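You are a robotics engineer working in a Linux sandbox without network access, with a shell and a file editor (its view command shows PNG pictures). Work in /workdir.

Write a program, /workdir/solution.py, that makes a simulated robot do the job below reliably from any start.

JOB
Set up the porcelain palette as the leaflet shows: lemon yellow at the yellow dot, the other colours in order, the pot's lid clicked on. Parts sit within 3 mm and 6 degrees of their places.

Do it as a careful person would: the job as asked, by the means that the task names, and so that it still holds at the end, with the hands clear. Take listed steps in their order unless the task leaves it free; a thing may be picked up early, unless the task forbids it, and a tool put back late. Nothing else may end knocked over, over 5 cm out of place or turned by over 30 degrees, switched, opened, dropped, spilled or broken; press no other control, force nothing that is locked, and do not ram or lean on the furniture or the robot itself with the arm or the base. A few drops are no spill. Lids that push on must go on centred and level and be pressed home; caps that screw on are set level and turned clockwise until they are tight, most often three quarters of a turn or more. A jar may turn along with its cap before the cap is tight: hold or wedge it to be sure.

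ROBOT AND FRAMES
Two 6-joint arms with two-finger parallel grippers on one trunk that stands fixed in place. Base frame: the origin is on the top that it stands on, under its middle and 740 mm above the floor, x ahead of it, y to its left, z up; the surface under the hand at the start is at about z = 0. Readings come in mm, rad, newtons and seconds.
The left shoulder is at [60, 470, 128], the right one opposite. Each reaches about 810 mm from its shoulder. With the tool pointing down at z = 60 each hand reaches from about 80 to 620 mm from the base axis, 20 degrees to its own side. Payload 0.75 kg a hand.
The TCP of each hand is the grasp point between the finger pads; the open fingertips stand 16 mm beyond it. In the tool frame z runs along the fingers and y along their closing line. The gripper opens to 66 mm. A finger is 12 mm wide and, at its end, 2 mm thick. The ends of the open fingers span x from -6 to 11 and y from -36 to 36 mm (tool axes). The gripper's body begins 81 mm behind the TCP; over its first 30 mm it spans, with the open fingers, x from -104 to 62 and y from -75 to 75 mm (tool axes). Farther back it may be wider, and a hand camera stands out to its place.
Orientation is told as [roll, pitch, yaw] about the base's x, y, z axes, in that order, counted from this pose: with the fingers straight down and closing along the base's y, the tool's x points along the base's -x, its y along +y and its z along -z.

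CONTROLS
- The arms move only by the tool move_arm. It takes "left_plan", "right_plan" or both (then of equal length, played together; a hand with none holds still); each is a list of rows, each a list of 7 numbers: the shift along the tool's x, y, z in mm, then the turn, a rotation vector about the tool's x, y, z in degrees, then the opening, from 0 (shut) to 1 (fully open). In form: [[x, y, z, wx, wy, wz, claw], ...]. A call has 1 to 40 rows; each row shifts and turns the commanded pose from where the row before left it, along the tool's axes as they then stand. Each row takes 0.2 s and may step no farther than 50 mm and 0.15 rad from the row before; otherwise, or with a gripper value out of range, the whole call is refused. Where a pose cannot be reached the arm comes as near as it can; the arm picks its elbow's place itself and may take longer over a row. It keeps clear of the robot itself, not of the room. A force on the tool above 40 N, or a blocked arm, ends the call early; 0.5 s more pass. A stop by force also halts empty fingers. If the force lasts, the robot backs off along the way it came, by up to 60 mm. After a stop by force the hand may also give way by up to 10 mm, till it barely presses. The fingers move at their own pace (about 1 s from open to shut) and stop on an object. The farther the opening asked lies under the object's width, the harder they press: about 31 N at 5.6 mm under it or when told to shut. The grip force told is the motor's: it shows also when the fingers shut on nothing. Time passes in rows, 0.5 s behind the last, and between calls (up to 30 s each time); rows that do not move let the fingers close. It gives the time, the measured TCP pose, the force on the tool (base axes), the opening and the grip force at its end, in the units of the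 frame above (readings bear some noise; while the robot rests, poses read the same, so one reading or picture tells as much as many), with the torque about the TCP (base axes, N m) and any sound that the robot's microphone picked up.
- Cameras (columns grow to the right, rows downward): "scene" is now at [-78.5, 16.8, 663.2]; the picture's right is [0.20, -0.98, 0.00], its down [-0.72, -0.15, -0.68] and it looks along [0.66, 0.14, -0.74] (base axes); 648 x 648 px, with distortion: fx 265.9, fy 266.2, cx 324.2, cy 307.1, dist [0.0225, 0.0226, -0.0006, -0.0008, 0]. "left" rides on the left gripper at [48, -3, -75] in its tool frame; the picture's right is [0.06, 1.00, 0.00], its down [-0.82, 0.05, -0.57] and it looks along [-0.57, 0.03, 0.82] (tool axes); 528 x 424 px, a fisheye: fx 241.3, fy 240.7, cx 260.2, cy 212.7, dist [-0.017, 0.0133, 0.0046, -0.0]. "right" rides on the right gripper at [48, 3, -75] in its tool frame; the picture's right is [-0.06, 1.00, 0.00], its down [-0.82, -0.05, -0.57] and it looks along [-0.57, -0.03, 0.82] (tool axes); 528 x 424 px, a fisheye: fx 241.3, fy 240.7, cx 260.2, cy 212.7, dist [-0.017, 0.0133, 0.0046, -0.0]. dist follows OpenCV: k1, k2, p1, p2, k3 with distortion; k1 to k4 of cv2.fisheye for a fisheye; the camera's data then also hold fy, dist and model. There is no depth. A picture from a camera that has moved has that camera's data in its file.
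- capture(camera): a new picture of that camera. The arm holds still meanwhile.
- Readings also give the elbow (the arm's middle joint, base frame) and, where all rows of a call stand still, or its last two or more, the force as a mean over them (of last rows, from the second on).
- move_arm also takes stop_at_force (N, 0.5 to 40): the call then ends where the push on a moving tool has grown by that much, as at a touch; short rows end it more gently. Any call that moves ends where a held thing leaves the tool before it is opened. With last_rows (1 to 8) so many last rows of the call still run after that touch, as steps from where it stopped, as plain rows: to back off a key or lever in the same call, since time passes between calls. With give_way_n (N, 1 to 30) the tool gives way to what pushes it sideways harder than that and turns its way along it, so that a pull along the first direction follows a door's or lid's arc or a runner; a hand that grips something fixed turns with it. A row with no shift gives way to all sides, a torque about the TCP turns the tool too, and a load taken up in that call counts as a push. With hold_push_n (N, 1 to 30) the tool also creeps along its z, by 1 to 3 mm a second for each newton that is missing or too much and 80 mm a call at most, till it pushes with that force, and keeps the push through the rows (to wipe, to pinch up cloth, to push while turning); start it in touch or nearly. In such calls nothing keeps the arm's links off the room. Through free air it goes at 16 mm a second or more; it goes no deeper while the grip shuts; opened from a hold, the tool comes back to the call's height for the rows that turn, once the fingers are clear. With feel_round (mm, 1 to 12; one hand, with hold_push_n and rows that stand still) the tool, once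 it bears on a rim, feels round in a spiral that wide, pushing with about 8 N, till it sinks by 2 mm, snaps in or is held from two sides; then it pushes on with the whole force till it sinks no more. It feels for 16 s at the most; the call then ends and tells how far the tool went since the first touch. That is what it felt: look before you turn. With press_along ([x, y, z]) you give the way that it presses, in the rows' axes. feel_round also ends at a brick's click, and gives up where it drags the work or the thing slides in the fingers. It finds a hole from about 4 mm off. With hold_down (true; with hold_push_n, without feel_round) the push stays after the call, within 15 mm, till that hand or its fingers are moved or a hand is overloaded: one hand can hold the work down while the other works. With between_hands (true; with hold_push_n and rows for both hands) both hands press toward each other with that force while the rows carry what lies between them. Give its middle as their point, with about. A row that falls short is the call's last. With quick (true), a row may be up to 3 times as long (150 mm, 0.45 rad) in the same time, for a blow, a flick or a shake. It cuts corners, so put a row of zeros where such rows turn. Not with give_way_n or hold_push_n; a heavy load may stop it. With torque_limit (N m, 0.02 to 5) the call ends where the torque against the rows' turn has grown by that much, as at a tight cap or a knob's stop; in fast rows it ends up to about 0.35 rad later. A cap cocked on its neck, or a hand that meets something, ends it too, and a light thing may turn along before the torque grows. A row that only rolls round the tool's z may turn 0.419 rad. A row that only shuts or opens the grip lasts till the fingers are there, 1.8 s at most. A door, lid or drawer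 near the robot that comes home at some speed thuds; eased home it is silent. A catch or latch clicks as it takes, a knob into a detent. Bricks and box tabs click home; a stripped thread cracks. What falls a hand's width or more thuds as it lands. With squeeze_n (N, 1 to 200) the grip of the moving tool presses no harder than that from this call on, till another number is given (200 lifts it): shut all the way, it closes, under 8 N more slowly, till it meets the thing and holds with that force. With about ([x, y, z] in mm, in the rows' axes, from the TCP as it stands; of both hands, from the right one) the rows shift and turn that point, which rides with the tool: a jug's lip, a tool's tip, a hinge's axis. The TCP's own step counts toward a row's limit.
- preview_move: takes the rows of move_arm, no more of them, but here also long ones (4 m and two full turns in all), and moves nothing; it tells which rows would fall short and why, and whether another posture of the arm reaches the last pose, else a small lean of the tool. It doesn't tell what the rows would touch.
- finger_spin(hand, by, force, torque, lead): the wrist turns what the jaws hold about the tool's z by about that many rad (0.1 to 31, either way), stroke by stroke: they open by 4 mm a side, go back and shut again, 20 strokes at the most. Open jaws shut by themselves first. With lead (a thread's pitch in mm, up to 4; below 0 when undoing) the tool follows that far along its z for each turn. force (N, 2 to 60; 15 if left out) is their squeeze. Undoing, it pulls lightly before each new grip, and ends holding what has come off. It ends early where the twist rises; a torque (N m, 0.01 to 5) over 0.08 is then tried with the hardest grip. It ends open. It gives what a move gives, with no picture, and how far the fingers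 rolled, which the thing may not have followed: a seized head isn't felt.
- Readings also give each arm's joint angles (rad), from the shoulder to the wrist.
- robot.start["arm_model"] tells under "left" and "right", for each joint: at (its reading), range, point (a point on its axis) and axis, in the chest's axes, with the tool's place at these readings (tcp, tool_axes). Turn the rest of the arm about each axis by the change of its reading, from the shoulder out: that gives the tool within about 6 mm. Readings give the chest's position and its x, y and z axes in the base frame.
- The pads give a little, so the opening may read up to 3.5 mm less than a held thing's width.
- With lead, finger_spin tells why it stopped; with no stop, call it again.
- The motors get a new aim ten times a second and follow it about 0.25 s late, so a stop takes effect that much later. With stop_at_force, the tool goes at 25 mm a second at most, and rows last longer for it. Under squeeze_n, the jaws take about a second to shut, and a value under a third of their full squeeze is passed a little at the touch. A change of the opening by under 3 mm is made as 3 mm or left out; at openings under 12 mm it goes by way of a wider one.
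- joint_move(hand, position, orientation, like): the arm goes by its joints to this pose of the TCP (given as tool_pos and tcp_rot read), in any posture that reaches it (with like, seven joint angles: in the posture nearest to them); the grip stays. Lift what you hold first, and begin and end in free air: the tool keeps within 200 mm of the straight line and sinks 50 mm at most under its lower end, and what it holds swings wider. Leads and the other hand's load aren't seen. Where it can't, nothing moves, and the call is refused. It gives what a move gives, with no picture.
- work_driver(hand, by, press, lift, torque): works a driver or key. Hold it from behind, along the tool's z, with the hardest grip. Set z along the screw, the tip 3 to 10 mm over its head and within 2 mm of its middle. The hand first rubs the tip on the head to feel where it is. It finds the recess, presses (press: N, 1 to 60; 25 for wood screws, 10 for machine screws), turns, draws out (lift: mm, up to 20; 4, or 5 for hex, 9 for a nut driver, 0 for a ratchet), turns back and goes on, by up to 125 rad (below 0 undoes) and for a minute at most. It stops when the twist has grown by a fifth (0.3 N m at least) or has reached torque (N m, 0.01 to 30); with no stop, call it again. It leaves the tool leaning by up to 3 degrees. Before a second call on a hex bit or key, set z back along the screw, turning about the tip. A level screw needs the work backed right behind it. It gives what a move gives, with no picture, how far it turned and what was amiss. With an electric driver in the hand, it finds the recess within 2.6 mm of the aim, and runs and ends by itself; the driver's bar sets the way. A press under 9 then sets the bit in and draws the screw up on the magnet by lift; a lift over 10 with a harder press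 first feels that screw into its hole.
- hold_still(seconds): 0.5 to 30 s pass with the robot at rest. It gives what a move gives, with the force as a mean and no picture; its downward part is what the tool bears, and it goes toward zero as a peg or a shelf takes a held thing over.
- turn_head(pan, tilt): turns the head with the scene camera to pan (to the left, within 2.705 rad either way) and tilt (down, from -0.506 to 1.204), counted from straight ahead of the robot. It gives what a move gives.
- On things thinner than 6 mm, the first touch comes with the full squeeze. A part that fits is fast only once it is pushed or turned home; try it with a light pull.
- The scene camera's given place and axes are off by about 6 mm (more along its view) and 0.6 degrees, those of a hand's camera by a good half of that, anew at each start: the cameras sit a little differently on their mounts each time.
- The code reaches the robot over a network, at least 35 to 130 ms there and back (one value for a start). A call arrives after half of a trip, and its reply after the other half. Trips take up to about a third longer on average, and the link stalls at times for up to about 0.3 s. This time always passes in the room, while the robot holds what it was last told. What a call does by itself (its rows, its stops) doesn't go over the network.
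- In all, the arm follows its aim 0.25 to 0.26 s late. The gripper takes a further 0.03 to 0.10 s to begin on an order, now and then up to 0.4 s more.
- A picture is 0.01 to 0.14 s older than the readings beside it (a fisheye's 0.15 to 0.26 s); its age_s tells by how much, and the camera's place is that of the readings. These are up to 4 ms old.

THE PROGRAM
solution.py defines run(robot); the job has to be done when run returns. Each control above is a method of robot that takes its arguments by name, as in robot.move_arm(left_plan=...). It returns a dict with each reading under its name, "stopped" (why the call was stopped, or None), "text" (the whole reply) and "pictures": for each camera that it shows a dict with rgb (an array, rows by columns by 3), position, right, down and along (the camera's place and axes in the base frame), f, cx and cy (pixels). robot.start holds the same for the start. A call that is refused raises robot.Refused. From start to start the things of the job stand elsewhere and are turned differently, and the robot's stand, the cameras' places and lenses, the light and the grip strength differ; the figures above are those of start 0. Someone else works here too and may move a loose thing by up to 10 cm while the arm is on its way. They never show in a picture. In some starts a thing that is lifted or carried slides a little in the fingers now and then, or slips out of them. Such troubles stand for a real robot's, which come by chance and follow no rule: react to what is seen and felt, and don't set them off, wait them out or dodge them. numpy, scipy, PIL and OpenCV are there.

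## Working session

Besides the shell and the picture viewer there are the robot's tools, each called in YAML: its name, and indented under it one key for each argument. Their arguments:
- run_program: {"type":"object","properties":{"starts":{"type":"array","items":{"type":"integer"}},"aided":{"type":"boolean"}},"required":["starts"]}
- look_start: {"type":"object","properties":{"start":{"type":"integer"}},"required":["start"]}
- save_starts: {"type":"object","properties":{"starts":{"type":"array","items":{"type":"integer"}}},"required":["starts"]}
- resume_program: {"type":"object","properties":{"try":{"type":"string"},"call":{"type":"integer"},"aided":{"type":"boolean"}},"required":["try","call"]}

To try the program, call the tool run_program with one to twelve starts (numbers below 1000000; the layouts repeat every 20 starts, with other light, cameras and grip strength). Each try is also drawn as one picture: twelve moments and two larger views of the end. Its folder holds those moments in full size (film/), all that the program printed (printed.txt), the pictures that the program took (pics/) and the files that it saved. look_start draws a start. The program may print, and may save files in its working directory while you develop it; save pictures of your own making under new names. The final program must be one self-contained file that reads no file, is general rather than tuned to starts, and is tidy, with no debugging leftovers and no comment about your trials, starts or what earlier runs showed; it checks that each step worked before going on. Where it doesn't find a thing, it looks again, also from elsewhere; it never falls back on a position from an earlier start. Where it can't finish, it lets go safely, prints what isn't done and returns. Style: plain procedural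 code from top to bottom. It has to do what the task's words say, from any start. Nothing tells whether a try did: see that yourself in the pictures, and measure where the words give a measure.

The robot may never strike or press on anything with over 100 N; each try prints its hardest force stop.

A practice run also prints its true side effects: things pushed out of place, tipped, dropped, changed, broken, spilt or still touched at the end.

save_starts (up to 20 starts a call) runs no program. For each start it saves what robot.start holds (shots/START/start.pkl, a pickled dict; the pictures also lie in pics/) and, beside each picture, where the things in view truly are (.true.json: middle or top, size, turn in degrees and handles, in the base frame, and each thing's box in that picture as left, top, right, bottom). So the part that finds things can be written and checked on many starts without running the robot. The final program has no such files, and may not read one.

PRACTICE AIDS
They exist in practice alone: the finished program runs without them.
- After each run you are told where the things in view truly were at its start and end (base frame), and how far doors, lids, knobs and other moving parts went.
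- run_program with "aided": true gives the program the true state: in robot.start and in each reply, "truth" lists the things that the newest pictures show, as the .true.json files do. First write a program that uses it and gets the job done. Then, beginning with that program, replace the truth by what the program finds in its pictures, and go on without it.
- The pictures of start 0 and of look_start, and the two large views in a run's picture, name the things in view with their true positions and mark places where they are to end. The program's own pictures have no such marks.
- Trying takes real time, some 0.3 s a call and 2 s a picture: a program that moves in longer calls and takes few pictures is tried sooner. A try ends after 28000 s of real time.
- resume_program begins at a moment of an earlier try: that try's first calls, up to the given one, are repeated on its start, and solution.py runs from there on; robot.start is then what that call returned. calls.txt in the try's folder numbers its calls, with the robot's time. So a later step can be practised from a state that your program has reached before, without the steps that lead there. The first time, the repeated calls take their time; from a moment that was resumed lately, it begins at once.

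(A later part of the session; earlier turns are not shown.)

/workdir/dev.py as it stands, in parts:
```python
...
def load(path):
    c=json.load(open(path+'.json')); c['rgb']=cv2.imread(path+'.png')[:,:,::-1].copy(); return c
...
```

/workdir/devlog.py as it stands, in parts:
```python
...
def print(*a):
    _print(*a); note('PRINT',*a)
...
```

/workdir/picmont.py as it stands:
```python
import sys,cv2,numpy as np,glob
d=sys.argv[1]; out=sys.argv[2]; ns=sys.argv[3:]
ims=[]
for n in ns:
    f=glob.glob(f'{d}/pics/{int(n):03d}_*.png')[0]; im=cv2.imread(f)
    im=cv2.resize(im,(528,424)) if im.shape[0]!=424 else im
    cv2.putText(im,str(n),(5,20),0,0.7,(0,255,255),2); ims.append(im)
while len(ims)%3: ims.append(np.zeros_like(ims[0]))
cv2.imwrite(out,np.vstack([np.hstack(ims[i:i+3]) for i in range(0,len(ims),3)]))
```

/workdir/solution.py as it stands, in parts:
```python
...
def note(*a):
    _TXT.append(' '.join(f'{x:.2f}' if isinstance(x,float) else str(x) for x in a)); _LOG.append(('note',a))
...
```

```bash
cd /workdir && python mkfinal.py && cp final.py solution.py && python -c "import solution" && grep -c "open(\|imwrite\|pickle\|truth\|note(" solution.py; awk 'length>120' solution.py; diff old3/final.py final.py; md5sum solution.py
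```

```text
unused top set()
1377 lines; no docstring: ['frame', 'is_free']
0
243c243,244
<     return [dict(part, pose=None, known=False, placed=False, tries=0, misses=[], failed=[]) for part in parts]
---
>     return [dict(part, pose=None, known=False, placed=False, tries=0, misses=[], failed=[], balked=[])
>             for part in parts]
350c351
<     """One finger's silhouette in the tool's frame, from its knuckle over its tip and back along its pad."""
---
>     """One finger's silhouette in the tool's frame: from its knuckle over its tip, along its pad and over the palm."""
352c353
<                        (-14, 0, -57), (-19, 0, -90), (21, 90, -90)])
---
>                        (-14, 0, -57), (-16, 0, -66), (-19, -40, -66), (-19, -40, -100), (21, 90, -100)])
807a809
> CARE = dict(well=1.0, cup=5.0, pot=1.0, lid=1.0)
886a889,892
> def stance(plan):
>     return plan["arm"]["name"], plan["grip"]["name"][1]
> 
> 
888c894,897
<     """Ways to take a part to its seat or, for a new grip, to a spare place from which the rest is easy."""
---
>     """Ways to take a part to its seat or, for a new grip, to a spare place from which the rest is easy.
> 
>     An easy posture counts most for the cups, from whose corners the hand's camera sees little of the palette.
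>     """
893a903,904
>     for plan in plans:
>         plan["cost"] = CARE[part["kind"]] * (plan["cost"] + part["balked"].count(stance(plan)))
1200c1211
<     if share < 0.45 or hits < 30:
---
>     if share < 0.45 or hits * share < 15:
1325a1337
>         part["balked"].append(stance(plan))
62ba268434c540fe39a98b9ce5560b83  solution.py
```

run_program:
  starts: [47,48,49,50,51,52,53]

```text
start 47: the program ran to its end; ended at 1631 s after 844 calls; force stops 0; side effects: none; picture: runs/035_start47/film.png
truly, at the start (base frame, mm): porcelain palette middle [351.0, 80.0, 7.0], turned -95.0 degrees; lemon yellow paint well middle [325.0, 388.0, 14.0], turned -100.0 degrees; ochre paint well middle [241.0, -318.0, 14.0], turned -90.0 degrees; orange paint well middle [245.0, 478.0, 14.0], turned -90.0 degrees; scarlet paint well middle [329.0, -317.0, 14.0], turned 85.0 degrees; rose paint well middle [230.0, 314.0, 14.0], turned -95.0 degrees; violet paint well middle [240.0, -154.0, 14.0], turned -85.0 degrees; ultramarine paint well middle [328.0, -153.0, 14.0], turned 85.0 degrees; turquoise paint well middle [318.0, 306.0, 14.0], turned 85.0 degrees; sap green paint well middle [238.0, 396.0, 14.0], turned 90.0 degrees; burnt sienna paint well middle [240.0, -236.0, 14.0], turned 85.0 degrees; slate grey paint well middle [333.0, 470.0, 14.0], turned 85.0 degrees; lamp black paint well middle [328.0, -235.0, 14.0], turned -85.0 degrees; small mixing cup middle [421.0, 461.0, 14.0], turned -95.0 degrees; small mixing cup middle [405.0, 298.0, 14.0], turned -95.0 degrees; small mixing cup middle [416.0, -153.0, 14.0], turned -90.0 degrees
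truly, at the end (base frame, mm): porcelain palette middle [351.0, 80.0, 7.0], turned -95.0 degrees; lemon yellow paint well middle [275.0, 86.0, 18.0], turned 85.0 degrees; ochre paint well middle [289.0, 123.0, 18.0], turned 56.0 degrees; orange paint well middle [318.0, 147.0, 18.0], turned 25.0 degrees; scarlet paint well middle [357.0, 155.0, 18.0], turned -5.0 degrees; rose paint well middle [393.0, 142.0, 18.0], turned -35.0 degrees; violet paint well middle [418.0, 112.0, 18.0], turned -65.0 degrees; ultramarine paint well middle [425.0, 74.0, 18.0], turned -94.0 degrees; turquoise paint well middle [412.0, 38.0, 18.0], turned -124.0 degrees; sap green paint well middle [382.0, 11.0, 18.0], turned -155.0 degrees; burnt sienna paint well middle [345.0, 5.0, 18.0], turned 175.0 degrees; slate grey paint well middle [308.0, 18.0, 18.0], turned 145.0 degrees; lamp black paint well middle [283.0, 47.0, 18.0], turned 115.0 degrees; small mixing cup middle [459.0, 173.0, 18.0], turned 170.0 degrees; small mixing cup middle [258.0, 188.0, 18.0], turned -101.0 degrees; small mixing cup middle [242.0, -13.0, 18.0], turned -3.0 degrees
ochre: not clearly seen
The palette is set up.

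start 48: the program ran to its end; ended at 2010 s after 1008 calls; force stops 0; side effects: none; picture: runs/035_start48/film.png
truly, at the start (base frame, mm): porcelain palette middle [347.0, 67.0, 7.0], turned -89.0 degrees; lemon yellow paint well middle [313.0, 379.0, 14.0], turned -98.0 degrees; ochre paint well middle [247.0, -318.0, 14.0], turned -91.0 degrees; orange paint well middle [228.0, 465.0, 14.0], turned -88.0 degrees; scarlet paint well middle [335.0, -319.0, 14.0], turned 84.0 degrees; rose paint well middle [221.0, 301.0, 14.0], turned -93.0 degrees; violet paint well middle [249.0, -154.0, 14.0], turned -86.0 degrees; ultramarine paint well middle [337.0, -155.0, 14.0], turned 84.0 degrees; turquoise paint well middle [309.0, 297.0, 14.0], turned 87.0 degrees; sap green paint well middle [225.0, 383.0, 14.0], turned 92.0 degrees; burnt sienna paint well middle [248.0, -236.0, 14.0], turned 84.0 degrees; slate grey paint well middle [316.0, 461.0, 14.0], turned 87.0 degrees; lamp black paint well middle [336.0, -237.0, 14.0], turned -86.0 degrees; small mixing cup middle [404.0, 457.0, 14.0], turned -93.0 degrees; small mixing cup middle [397.0, 293.0, 14.0], turned -93.0 degrees; small mixing cup middle [425.0, -156.0, 14.0], turned -91.0 degrees
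truly, at the end (base frame, mm): porcelain palette middle [347.0, 67.0, 7.0], turned -89.0 degrees; lemon yellow paint well middle [272.0, 65.0, 18.0], turned 91.0 degrees; ochre paint well middle [281.0, 103.0, 18.0], turned 62.0 degrees; orange paint well middle [308.0, 132.0, 18.0], turned 31.0 degrees; scarlet paint well middle [346.0, 143.0, 18.0], turned 1.0 degrees; rose paint well middle [383.0, 133.0, 18.0], turned -29.0 degrees; violet paint well middle [411.0, 106.0, 18.0], turned -59.0 degrees; ultramarine paint well middle [422.0, 68.0, 18.0], turned -89.0 degrees; turquoise paint well middle [412.0, 31.0, 18.0], turned -119.0 degrees; sap green paint well middle [385.0, 2.0, 18.0], turned -149.0 degrees; burnt sienna paint well middle [348.0, -8.0, 18.0], turned -179.0 degrees; slate grey paint well middle [310.0, 2.0, 18.0], turned 151.0 degrees; lamp black paint well middle [283.0, 28.0, 18.0], turned 121.0 degrees; small mixing cup middle [446.0, 170.0, 18.0], turned -6.0 degrees; small mixing cup middle [243.0, 166.0, 18.0], turned -90.0 degrees; small mixing cup middle [449.0, -32.0, 18.0], turned -68.0 degrees
ochre: not clearly seen
orange: not where it was seen
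orange: not found
orange: not clearly seen
turquoise: stopped in row 12 (left hand): the held thing left the tool; the commanded pose is now the measured one
turquoise: has slid too far in the fingers
cup 4: has slid too far in the fingers
The palette is set up.

start 49: the program ran to its end; ended at 1593 s after 827 calls; force stops 0; side effects: none; picture: runs/035_start49/film.png
truly, at the start (base frame, mm): porcelain palette middle [333.0, 65.0, 7.0], turned -91.0 degrees; lemon yellow paint well middle [326.0, 383.0, 14.0], turned -103.0 degrees; ochre paint well middle [242.0, -307.0, 14.0], turned -90.0 degrees; orange paint well middle [250.0, 476.0, 14.0], turned -93.0 degrees; scarlet paint well middle [330.0, -307.0, 14.0], turned 85.0 degrees; rose paint well middle [228.0, 314.0, 14.0], turned -98.0 degrees; violet paint well middle [242.0, -143.0, 14.0], turned -85.0 degrees; ultramarine paint well middle [330.0, -143.0, 14.0], turned 85.0 degrees; turquoise paint well middle [315.0, 302.0, 14.0], turned 82.0 degrees; sap green paint well middle [239.0, 395.0, 14.0], turned 87.0 degrees; burnt sienna paint well middle [242.0, -225.0, 14.0], turned 85.0 degrees; slate grey paint well middle [338.0, 464.0, 14.0], turned 82.0 degrees; lamp black paint well middle [330.0, -225.0, 14.0], turned -85.0 degrees; small mixing cup middle [425.0, 452.0, 14.0], turned -98.0 degrees; small mixing cup middle [402.0, 290.0, 14.0], turned -98.0 degrees; small mixing cup middle [418.0, -143.0, 14.0], turned -90.0 degrees
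truly, at the end (base frame, mm): porcelain palette middle [332.0, 65.0, 7.0], turned -91.0 degrees; lemon yellow paint well middle [257.0, 66.0, 18.0], turned 89.0 degrees; ochre paint well middle [268.0, 104.0, 18.0], turned 59.0 degrees; orange paint well middle [295.0, 130.0, 18.0], turned 29.0 degrees; scarlet paint well middle [333.0, 140.0, 18.0], turned -1.0 degrees; rose paint well middle [370.0, 130.0, 18.0], turned -31.0 degrees; violet paint well middle [398.0, 102.0, 18.0], turned -61.0 degrees; ultramarine paint well middle [408.0, 63.0, 18.0], turned -91.0 degrees; turquoise paint well middle [397.0, 27.0, 18.0], turned -121.0 degrees; sap green paint well middle [369.0, -1.0, 18.0], turned -151.0 degrees; burnt sienna paint well middle [332.0, -10.0, 18.0], turned 180.0 degrees; slate grey paint well middle [294.0, 1.0, 18.0], turned 150.0 degrees; lamp black paint well middle [267.0, 28.0, 18.0], turned 119.0 degrees; small mixing cup middle [434.0, 164.0, 18.0], turned 82.0 degrees; small mixing cup middle [233.0, 167.0, 18.0], turned 161.0 degrees; small mixing cup middle [230.0, -35.0, 18.0], turned -5.0 degrees
ochre: not clearly seen
ultramarine: stopped in row 19 (left hand): the held thing left the tool; the commanded pose is now the measured one
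cup 2: stopped in row 9 (left hand): the held thing left the tool; the commanded pose is now the measured one
The palette is set up.

start 50: the program ran to its end; ended at 2255 s after 1012 calls; force stops 2, the hardest at 44 N; side effects: none; picture: runs/035_start50/film.png
truly, at the start (base frame, mm): porcelain palette middle [329.0, 92.0, 7.0], turned -92.0 degrees; lemon yellow paint well middle [335.0, 399.0, 14.0], turned -97.0 degrees; ochre paint well middle [241.0, -302.0, 14.0], turned -88.0 degrees; orange paint well middle [250.0, 484.0, 14.0], turned -87.0 degrees; scarlet paint well middle [329.0, -300.0, 14.0], turned 87.0 degrees; rose paint well middle [245.0, 320.0, 14.0], turned -92.0 degrees; violet paint well middle [237.0, -138.0, 14.0], turned -83.0 degrees; ultramarine paint well middle [325.0, -136.0, 14.0], turned 87.0 degrees; turquoise paint well middle [333.0, 317.0, 14.0], turned 88.0 degrees; sap green paint well middle [247.0, 402.0, 14.0], turned 93.0 degrees; burnt sienna paint well middle [239.0, -220.0, 14.0], turned 87.0 degrees; slate grey paint well middle [338.0, 481.0, 14.0], turned 88.0 degrees; lamp black paint well middle [327.0, -218.0, 14.0], turned -83.0 degrees; small mixing cup middle [426.0, 478.0, 14.0], turned -92.0 degrees; small mixing cup middle [420.0, 314.0, 14.0], turned -92.0 degrees; small mixing cup middle [413.0, -133.0, 14.0], turned -88.0 degrees
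truly, at the end (base frame, mm): porcelain palette middle [343.0, 94.0, 7.0], turned -89.0 degrees; lemon yellow paint well middle [267.0, 93.0, 18.0], turned 91.0 degrees; ochre paint well middle [277.0, 131.0, 18.0], turned 61.0 degrees; orange paint well middle [303.0, 158.0, 18.0], turned 31.0 degrees; scarlet paint well middle [340.0, 170.0, 18.0], turned 1.0 degrees; rose paint well middle [379.0, 160.0, 18.0], turned -29.0 degrees; violet paint well middle [406.0, 133.0, 18.0], turned -59.0 degrees; ultramarine paint well middle [418.0, 96.0, 18.0], turned -89.0 degrees; turquoise paint well middle [409.0, 58.0, 18.0], turned -118.0 degrees; sap green paint well middle [381.0, 30.0, 18.0], turned -148.0 degrees; burnt sienna paint well middle [344.0, 19.0, 18.0], turned -179.0 degrees; slate grey paint well middle [307.0, 28.0, 18.0], turned 151.0 degrees; lamp black paint well middle [279.0, 55.0, 18.0], turned 121.0 degrees; small mixing cup middle [441.0, 197.0, 18.0], turned -99.0 degrees; small mixing cup middle [240.0, 193.0, 18.0], turned -12.0 degrees; small mixing cup middle [446.0, -5.0, 18.0], turned -105.0 degrees
sap green: stopped in row 11 (left hand): the force on the tool passed its limit at 40 N (the readings are from after the stop); the commanded pose is now the measured one
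sap green: stopped in row 3 (left hand): the force on the tool passed its limit at 44 N (the readings are from after the stop); the commanded pose is now the measured one
cup 4: has slid too far in the fingers
The palette is set up.

start 51: the program ran to its end; ended at 1446 s after 741 calls; force stops 0; side effects: none; picture: runs/035_start51/film.png
truly, at the start (base frame, mm): porcelain palette middle [328.0, 35.0, 7.0], turned -96.0 degrees; lemon yellow paint well middle [313.0, 337.0, 14.0], turned -95.0 degrees; ochre paint well middle [242.0, -357.0, 14.0], turned -90.0 degrees; orange paint well middle [226.0, 419.0, 14.0], turned -85.0 degrees; scarlet paint well middle [330.0, -357.0, 14.0], turned 85.0 degrees; rose paint well middle [225.0, 255.0, 14.0], turned -90.0 degrees; violet paint well middle [242.0, -193.0, 14.0], turned -85.0 degrees; ultramarine paint well middle [330.0, -193.0, 14.0], turned 85.0 degrees; turquoise paint well middle [313.0, 255.0, 14.0], turned 90.0 degrees; sap green paint well middle [225.0, 337.0, 14.0], turned 95.0 degrees; burnt sienna paint well middle [242.0, -275.0, 14.0], turned 85.0 degrees; slate grey paint well middle [314.0, 419.0, 14.0], turned 90.0 degrees; lamp black paint well middle [330.0, -275.0, 14.0], turned -85.0 degrees; small mixing cup middle [402.0, 418.0, 14.0], turned -90.0 degrees; small mixing cup middle [401.0, 254.0, 14.0], turned -90.0 degrees; small mixing cup middle [418.0, -193.0, 14.0], turned -90.0 degrees
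truly, at the end (base frame, mm): porcelain palette middle [327.0, 34.0, 7.0], turned -96.0 degrees; lemon yellow paint well middle [252.0, 43.0, 18.0], turned 84.0 degrees; ochre paint well middle [267.0, 78.0, 18.0], turned 54.0 degrees; orange paint well middle [296.0, 103.0, 18.0], turned 24.0 degrees; scarlet paint well middle [335.0, 109.0, 18.0], turned -6.0 degrees; rose paint well middle [372.0, 95.0, 18.0], turned -37.0 degrees; violet paint well middle [396.0, 65.0, 18.0], turned -66.0 degrees; ultramarine paint well middle [402.0, 26.0, 18.0], turned -96.0 degrees; turquoise paint well middle [388.0, -11.0, 18.0], turned -126.0 degrees; sap green paint well middle [357.0, -35.0, 18.0], turned -156.0 degrees; burnt sienna paint well middle [319.0, -40.0, 18.0], turned 174.0 degrees; slate grey paint well middle [283.0, -27.0, 18.0], turned 144.0 degrees; lamp black paint well middle [258.0, 4.0, 18.0], turned 114.0 degrees; small mixing cup middle [237.0, 146.0, 18.0], turned -96.0 degrees; small mixing cup middle [438.0, 124.0, 18.0], turned 174.0 degrees; small mixing cup middle [216.0, -55.0, 18.0], turned -2.0 degrees
rose: not clearly seen
The palette is set up.

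start 52: the program ran to its end; ended at 1594 s after 797 calls; force stops 0; side effects: none; picture: runs/035_start52/film.png
truly, at the start (base frame, mm): porcelain palette middle [338.0, -16.0, 7.0], turned -93.0 degrees; lemon yellow paint well middle [329.0, 305.0, 14.0], turned -87.0 degrees; ochre paint well middle [246.0, -411.0, 14.0], turned -87.0 degrees; orange paint well middle [230.0, 374.0, 14.0], turned -77.0 degrees; scarlet paint well middle [334.0, -406.0, 14.0], turned 88.0 degrees; rose paint well middle [252.0, 212.0, 14.0], turned -82.0 degrees; violet paint well middle [237.0, -247.0, 14.0], turned -82.0 degrees; ultramarine paint well middle [325.0, -242.0, 14.0], turned 88.0 degrees; turquoise paint well middle [340.0, 223.0, 14.0], turned 98.0 degrees; sap green paint well middle [241.0, 293.0, 14.0], turned 103.0 degrees; burnt sienna paint well middle [241.0, -329.0, 14.0], turned 88.0 degrees; slate grey paint well middle [317.0, 386.0, 14.0], turned 98.0 degrees; lamp black paint well middle [329.0, -324.0, 14.0], turned -82.0 degrees; small mixing cup middle [405.0, 398.0, 14.0], turned -82.0 degrees; small mixing cup middle [427.0, 235.0, 14.0], turned -82.0 degrees; small mixing cup middle [413.0, -237.0, 14.0], turned -87.0 degrees
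truly, at the end (base frame, mm): porcelain palette middle [337.0, -16.0, 7.0], turned -93.0 degrees; lemon yellow paint well middle [263.0, -12.0, 18.0], turned 87.0 degrees; ochre paint well middle [275.0, 26.0, 18.0], turned 57.0 degrees; orange paint well middle [304.0, 51.0, 18.0], turned 27.0 degrees; scarlet paint well middle [342.0, 59.0, 18.0], turned -3.0 degrees; rose paint well middle [378.0, 48.0, 18.0], turned -33.0 degrees; violet paint well middle [404.0, 18.0, 18.0], turned -63.0 degrees; ultramarine paint well middle [412.0, -20.0, 18.0], turned -93.0 degrees; turquoise paint well middle [401.0, -56.0, 18.0], turned -123.0 degrees; sap green paint well middle [371.0, -83.0, 18.0], turned -152.0 degrees; burnt sienna paint well middle [333.0, -90.0, 18.0], turned 177.0 degrees; slate grey paint well middle [296.0, -78.0, 18.0], turned 147.0 degrees; lamp black paint well middle [270.0, -50.0, 18.0], turned 117.0 degrees; small mixing cup middle [241.0, 91.0, 18.0], turned 2.0 degrees; small mixing cup middle [444.0, 80.0, 18.0], turned -116.0 degrees; small mixing cup middle [231.0, -111.0, 18.0], turned -5.0 degrees
The palette is set up.

start 53: the program ran to its end; ended at 1461 s after 739 calls; force stops 0; side effects: none; picture: runs/035_start53/film.png
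truly, at the start (base frame, mm): porcelain palette middle [334.0, 14.0, 7.0], turned -92.0 degrees; lemon yellow paint well middle [313.0, 326.0, 14.0], turned -93.0 degrees; ochre paint well middle [242.0, -357.0, 14.0], turned -90.0 degrees; orange paint well middle [221.0, 404.0, 14.0], turned -83.0 degrees; scarlet paint well middle [330.0, -357.0, 14.0], turned 85.0 degrees; rose paint well middle [228.0, 240.0, 14.0], turned -88.0 degrees; violet paint well middle [242.0, -193.0, 14.0], turned -85.0 degrees; ultramarine paint well middle [330.0, -193.0, 14.0], turned 85.0 degrees; turquoise paint well middle [316.0, 244.0, 14.0], turned 92.0 degrees; sap green paint well middle [225.0, 322.0, 14.0], turned 97.0 degrees; burnt sienna paint well middle [242.0, -275.0, 14.0], turned 85.0 degrees; slate grey paint well middle [309.0, 408.0, 14.0], turned 92.0 degrees; lamp black paint well middle [330.0, -275.0, 14.0], turned -85.0 degrees; small mixing cup middle [397.0, 411.0, 14.0], turned -88.0 degrees; small mixing cup middle [404.0, 247.0, 14.0], turned -88.0 degrees; small mixing cup middle [418.0, -193.0, 14.0], turned -90.0 degrees
truly, at the end (base frame, mm): porcelain palette middle [333.0, 14.0, 7.0], turned -92.0 degrees; lemon yellow paint well middle [258.0, 17.0, 18.0], turned 88.0 degrees; ochre paint well middle [270.0, 53.0, 18.0], turned 58.0 degrees; orange paint well middle [298.0, 81.0, 18.0], turned 28.0 degrees; scarlet paint well middle [336.0, 89.0, 18.0], turned -2.0 degrees; rose paint well middle [373.0, 78.0, 18.0], turned -32.0 degrees; violet paint well middle [400.0, 49.0, 18.0], turned -62.0 degrees; ultramarine paint well middle [408.0, 11.0, 18.0], turned -92.0 degrees; turquoise paint well middle [397.0, -26.0, 18.0], turned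 -122.0 degrees; sap green paint well middle [368.0, -53.0, 18.0], turned -152.0 degrees; burnt sienna paint well middle [331.0, -61.0, 18.0], turned 179.0 degrees; slate grey paint well middle [294.0, -49.0, 18.0], turned 148.0 degrees; lamp black paint well middle [267.0, -22.0, 18.0], turned 118.0 degrees; small mixing cup middle [236.0, 118.0, 18.0], turned 1.0 degrees; small mixing cup middle [438.0, 112.0, 18.0], turned 1.0 degrees; small mixing cup middle [230.0, -84.0, 18.0], turned -3.0 degrees
The palette is set up.
```

```bash
cd /workdir; for r in 50 48; do ls runs/035_start$r/pics | grep png | sort -n | awk -F_ '{printf "%s%s ", $1, substr($2,1,1)}'; echo; echo; done; grep -n "stop" runs/035_start50/calls.txt | head
```

```text
000l 000r 000s 004r 009l 017s 022l 027l 032l 035l 037l 040l 047l 051l 056l 061l 066s 071r 075r 080r 095s 100l 104l 112l 114l 117l 119l 125l 129l 134l 138l 142s 146l 150l 156l 159l 161l 167l 171l 176l 180l 185s 189r 193r 198r 211s 215l 219l 224l 226l 228l 234l 237l 241l 245s 249l 253l 259l 261l 263l 266l 272l 276l 280l 285s 289l 294l 300l 302l 304l 306l 309l 313l 319l 323l 328s 332r 336r 341r 354s 358l 362l 366l 368l 370l 376l 381l 384l 388l 392l 396s 400l 404l 408l 410l 413l 419l 424l 427l 431l 436s 440l 444l 448l 450l 452l 458l 463l 468l 478l 484l 490l 495l 505l 511l 516l 521l 531l 537l 542l 548l 562s 566l 571l 575l 577l 579l 584l 590l 595l 598l 602l 606s 610r 615r 619r 621r 623r 628r 631r 635r 640s 644l 648l 653l 655l 660l 665l 667l 672l 676l 680s 684r 688r 692r 694r 696r 701r 704r 708r 712s 716l 720l 725l 727l 730l 732l 736l 739l 742l 746l 751s 755l 759l 763l 766l 768l 770l 772l 777l 781l 785l 790s 794r 798r 802r 804r 806r 811r 814r 818r 822s 826r 831r 835r 837r 840r 845r 850r 855r 862r 867r 872r 877r 884r 897s 901r 905r 910r 912r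 914r 919r 924r 931r 934r 938r 948r 953r 962r 965r 975r 979r 983s 987l 991l 996l 999l 1001l 1006l 1011l 1016l 1021l 1025l 1030s 1034r 1038r 1042r 1044r 1046r 1051r 1055r 1059r 1064l 

000l 000r 000s 004r 009l 017s 022l 026l 031l 034l 036l 039l 043l 045l 051l 056l 061s 066r 070r 076s 081r 085r 090r 107s 112l 116l 122l 125l 127l 129l 133l 136l 140l 144l 149s 153l 157l 162l 176s 180l 185s 188s 191s 194s 196l 198l 203r 207l 210l 214r 216r 221l 225r 227r 232s 236l 240l 244s 247s 250s 253s 255l 257l 261l 265l 270l 272l 274l 277l 283l 289l 293l 297s 301r 305r 309r 323s 327l 331l 335l 337l 339l 342l 344l 349l 355l 365l 369l 373s 377l 381l 385l 387l 389l 393l 396l 400l 404l 408s 412r 416r 420r 433s 437l 441l 445l 447l 449l 451l 454l 458l 461l 465l 469s 473r 477r 481r 494s 498l 502l 506l 508l 510l 513l 518l 522l 526l 530s 534l 538l 542l 548s 552l 556l 560l 572s 576l 580l 586l 589l 592l 598l 601l 605l 609s 613l 617l 621l 633s 637r 642r 646r 648r 650r 654r 658r 663r 667s 671r 675r 679r 681r 683r 685r 690r 694r 698s 702l 706l 710l 712l 714l 719l 723l 727l 731s 735r 739r 743r 745r 747r 752r 757r 760r 764r 769s 773l 777l 781l 783l 785l 787l 792l 797l 802l 807l 811s 815l 819l 823l 825l 827l 829l 831l 834l 838l 842l 846s 850r 854r 858r 860r 862r 865r 869r 873r 877s 881r 885r 889r 891r 893r 896r 901r 903r 911r 916r 923r 935s 939r 943r 947r 949r 951r 956r 961r 966r 969r 973r 977s 981l 985l 989l 991l 993l 995l 997l 999l 1003l 1007l 1011s 1015r 1019r 1023r 1025r 1028r 1033r 1036r 1041r 1045r 1050l 
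```

View /workdir/runs/035_start50/film.png

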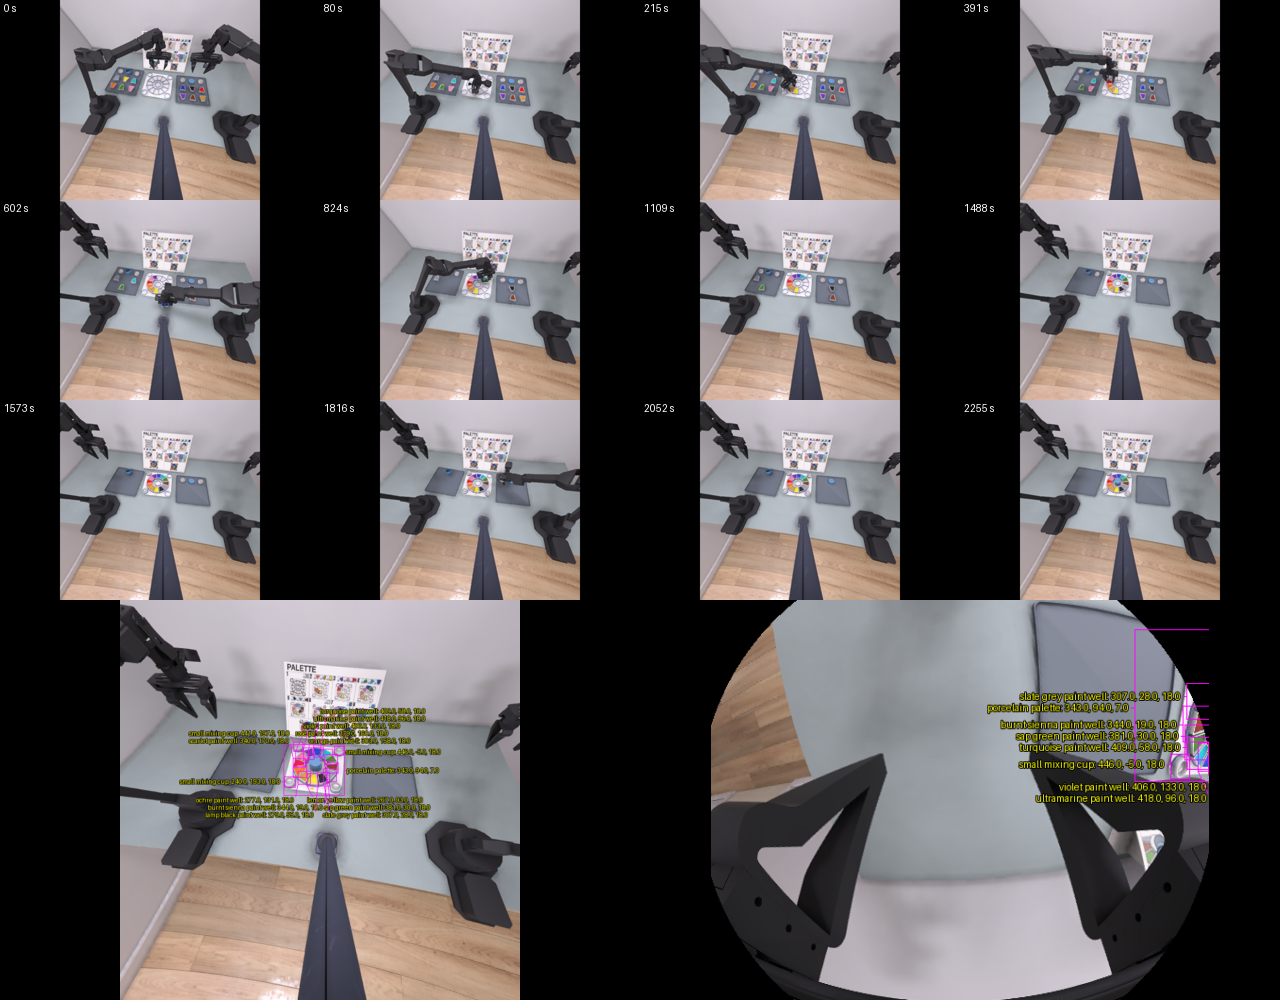

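```bash
cd /workdir && python picmont.py runs/035_start50 m50.png 450 452 458 463 468 478 484 495 505 531 542 548 && python picmont.py runs/035_start50 m50b.png 835 837 840 845 850 855 862 867 877 884 938 965
```

```text
(no output)
```

View /workdir/m50.png

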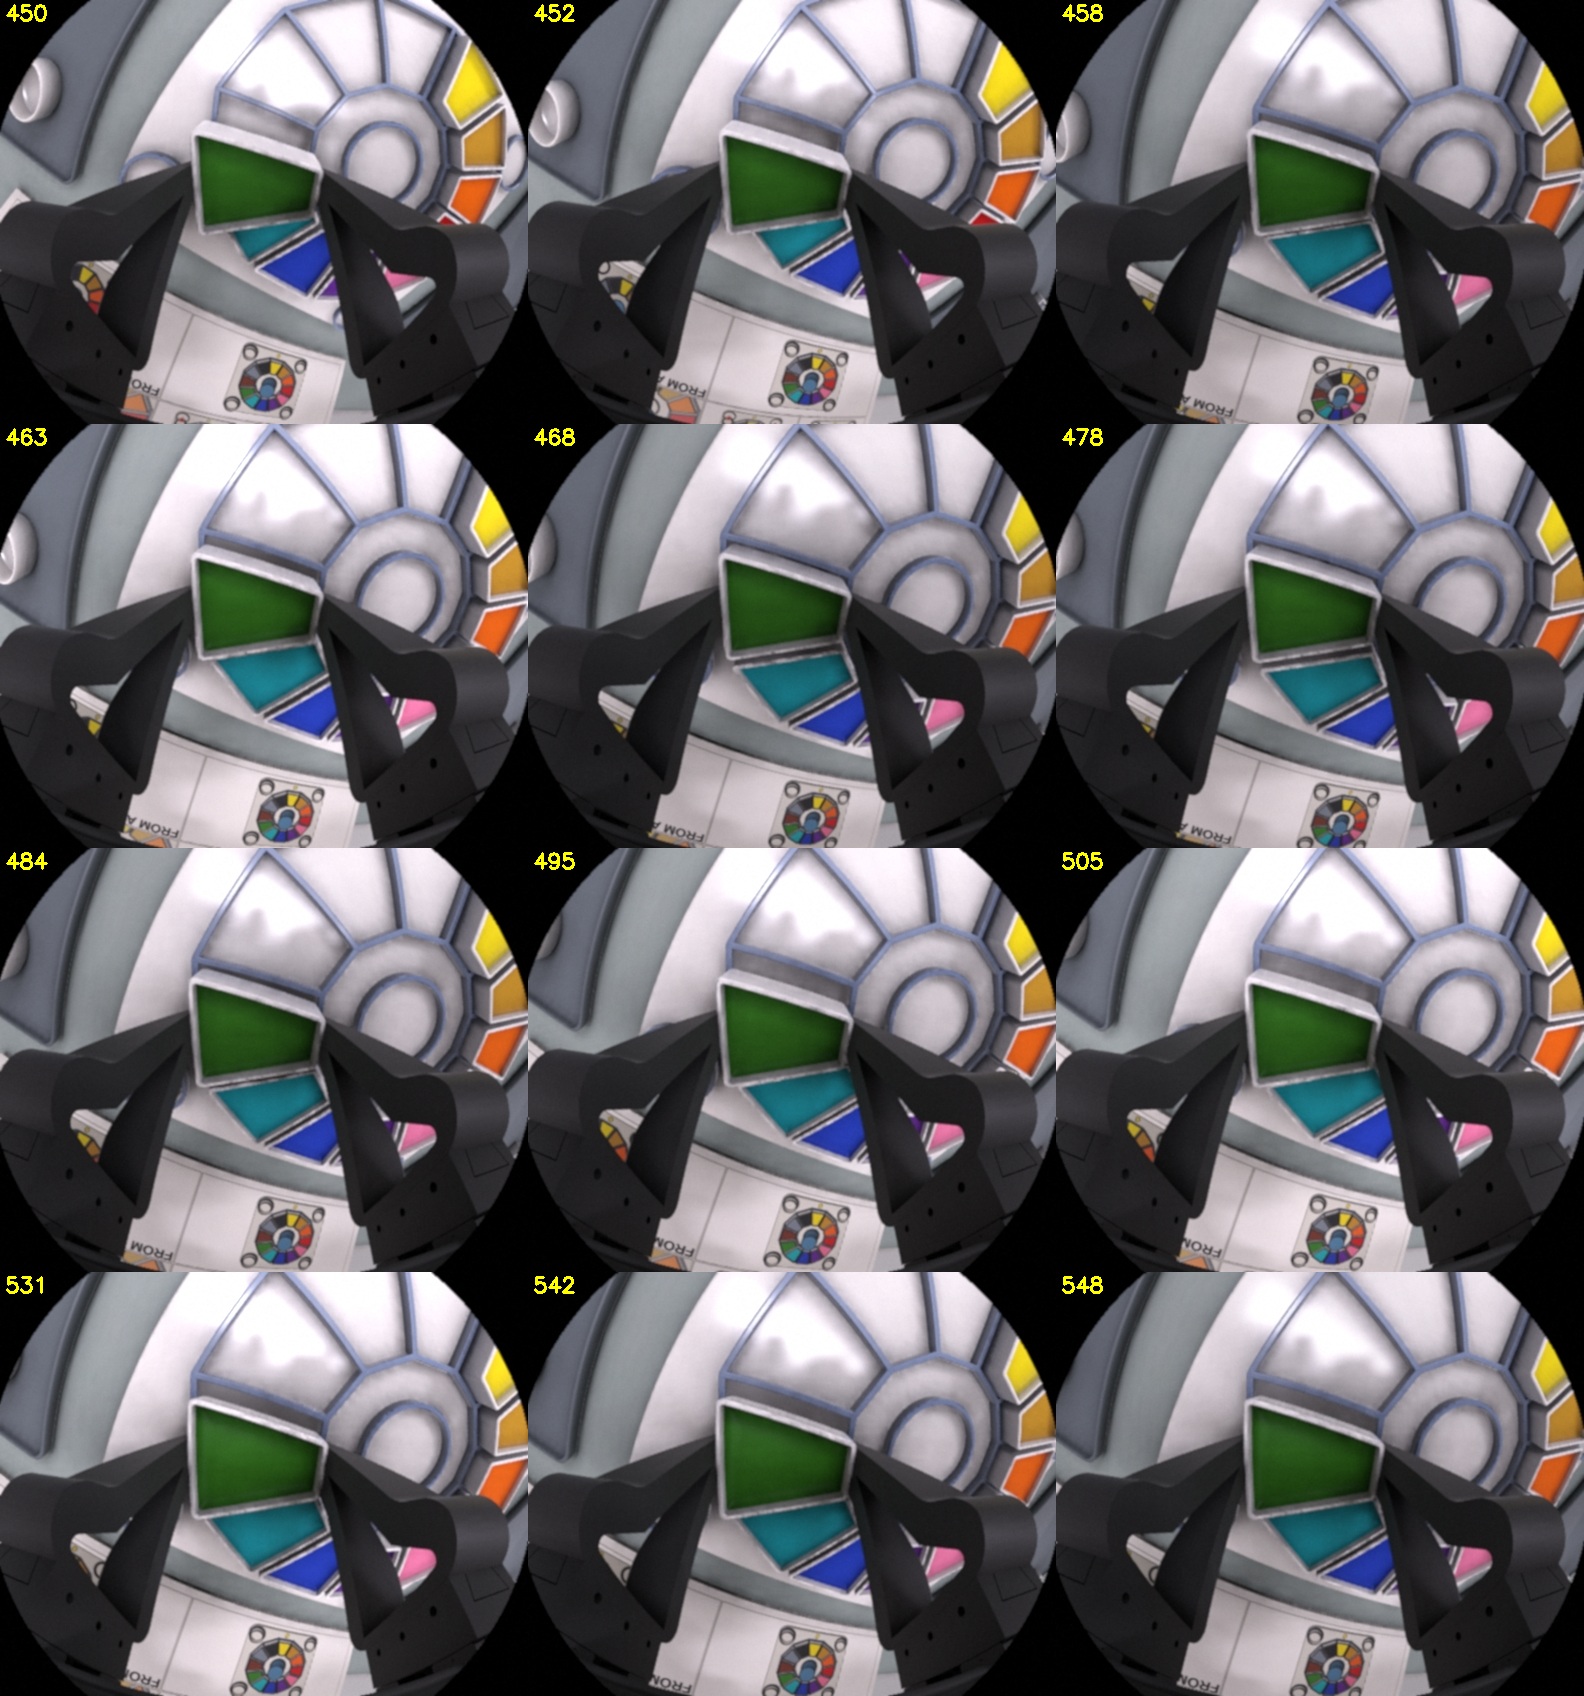

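```bash
cd /workdir && for n in 450 452 458 463 468 478 484 490 495 505 511 516 521 531 537 542 548; do python -c "
import json;c=json.load(open('runs/035_start50/pics/${n}_left.json'));print($n,c['position'],c['along'])"; done; grep -n "note(" p4_motion.py | cut -c1-260; python picmont.py runs/035_start48 m48.png 149 153 157 162 176 180 185 196 198 232 236 240
```

```text
450 [338.0, 6.0, 135.0] [0.4607, 0.2867, -0.84]
452 [327.8, 3.7, 126.7] [0.526, 0.275, -0.8048]
458 [326.1, 2.0, 110.7] [0.519, 0.276, -0.809]
463 [326.2, 2.3, 111.5] [0.5278, 0.2694, -0.8055]
468 [328.0, -0.3, 106.0] [0.524, 0.2931, -0.7998]
478 [329.6, 1.0, 103.4] [0.5279, 0.2828, -0.8009]
484 [340.4, 4.9, 107.8] [0.5259, 0.2973, -0.7969]
490 [342.2, 4.0, 106.4] [0.5104, 0.3085, -0.8026]
495 [347.6, 5.9, 109.4] [0.5165, 0.3029, -0.8009]
505 [347.7, 6.2, 109.0] [0.5147, 0.3056, -0.8011]
511 [348.4, 4.6, 109.1] [0.5156, 0.3076, -0.7997]
516 [347.8, 5.9, 109.0] [0.5134, 0.3068, -0.8014]
521 [347.7, 5.7, 108.7] [0.5118, 0.3105, -0.801]
531 [346.2, 5.1, 102.8] [0.5085, 0.3201, -0.7993]
537 [349.2, 3.5, 103.7] [0.4911, 0.3305, -0.8059]
542 [350.0, 2.9, 103.8] [0.4831, 0.338, -0.8077]
548 [350.5, 2.1, 104.0] [0.4816, 0.3408, -0.8074]
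166:        note("settle", miss, arm["sag"] * 1e3, joints)
215:        note("mount", mount[:3, 3], share)
```

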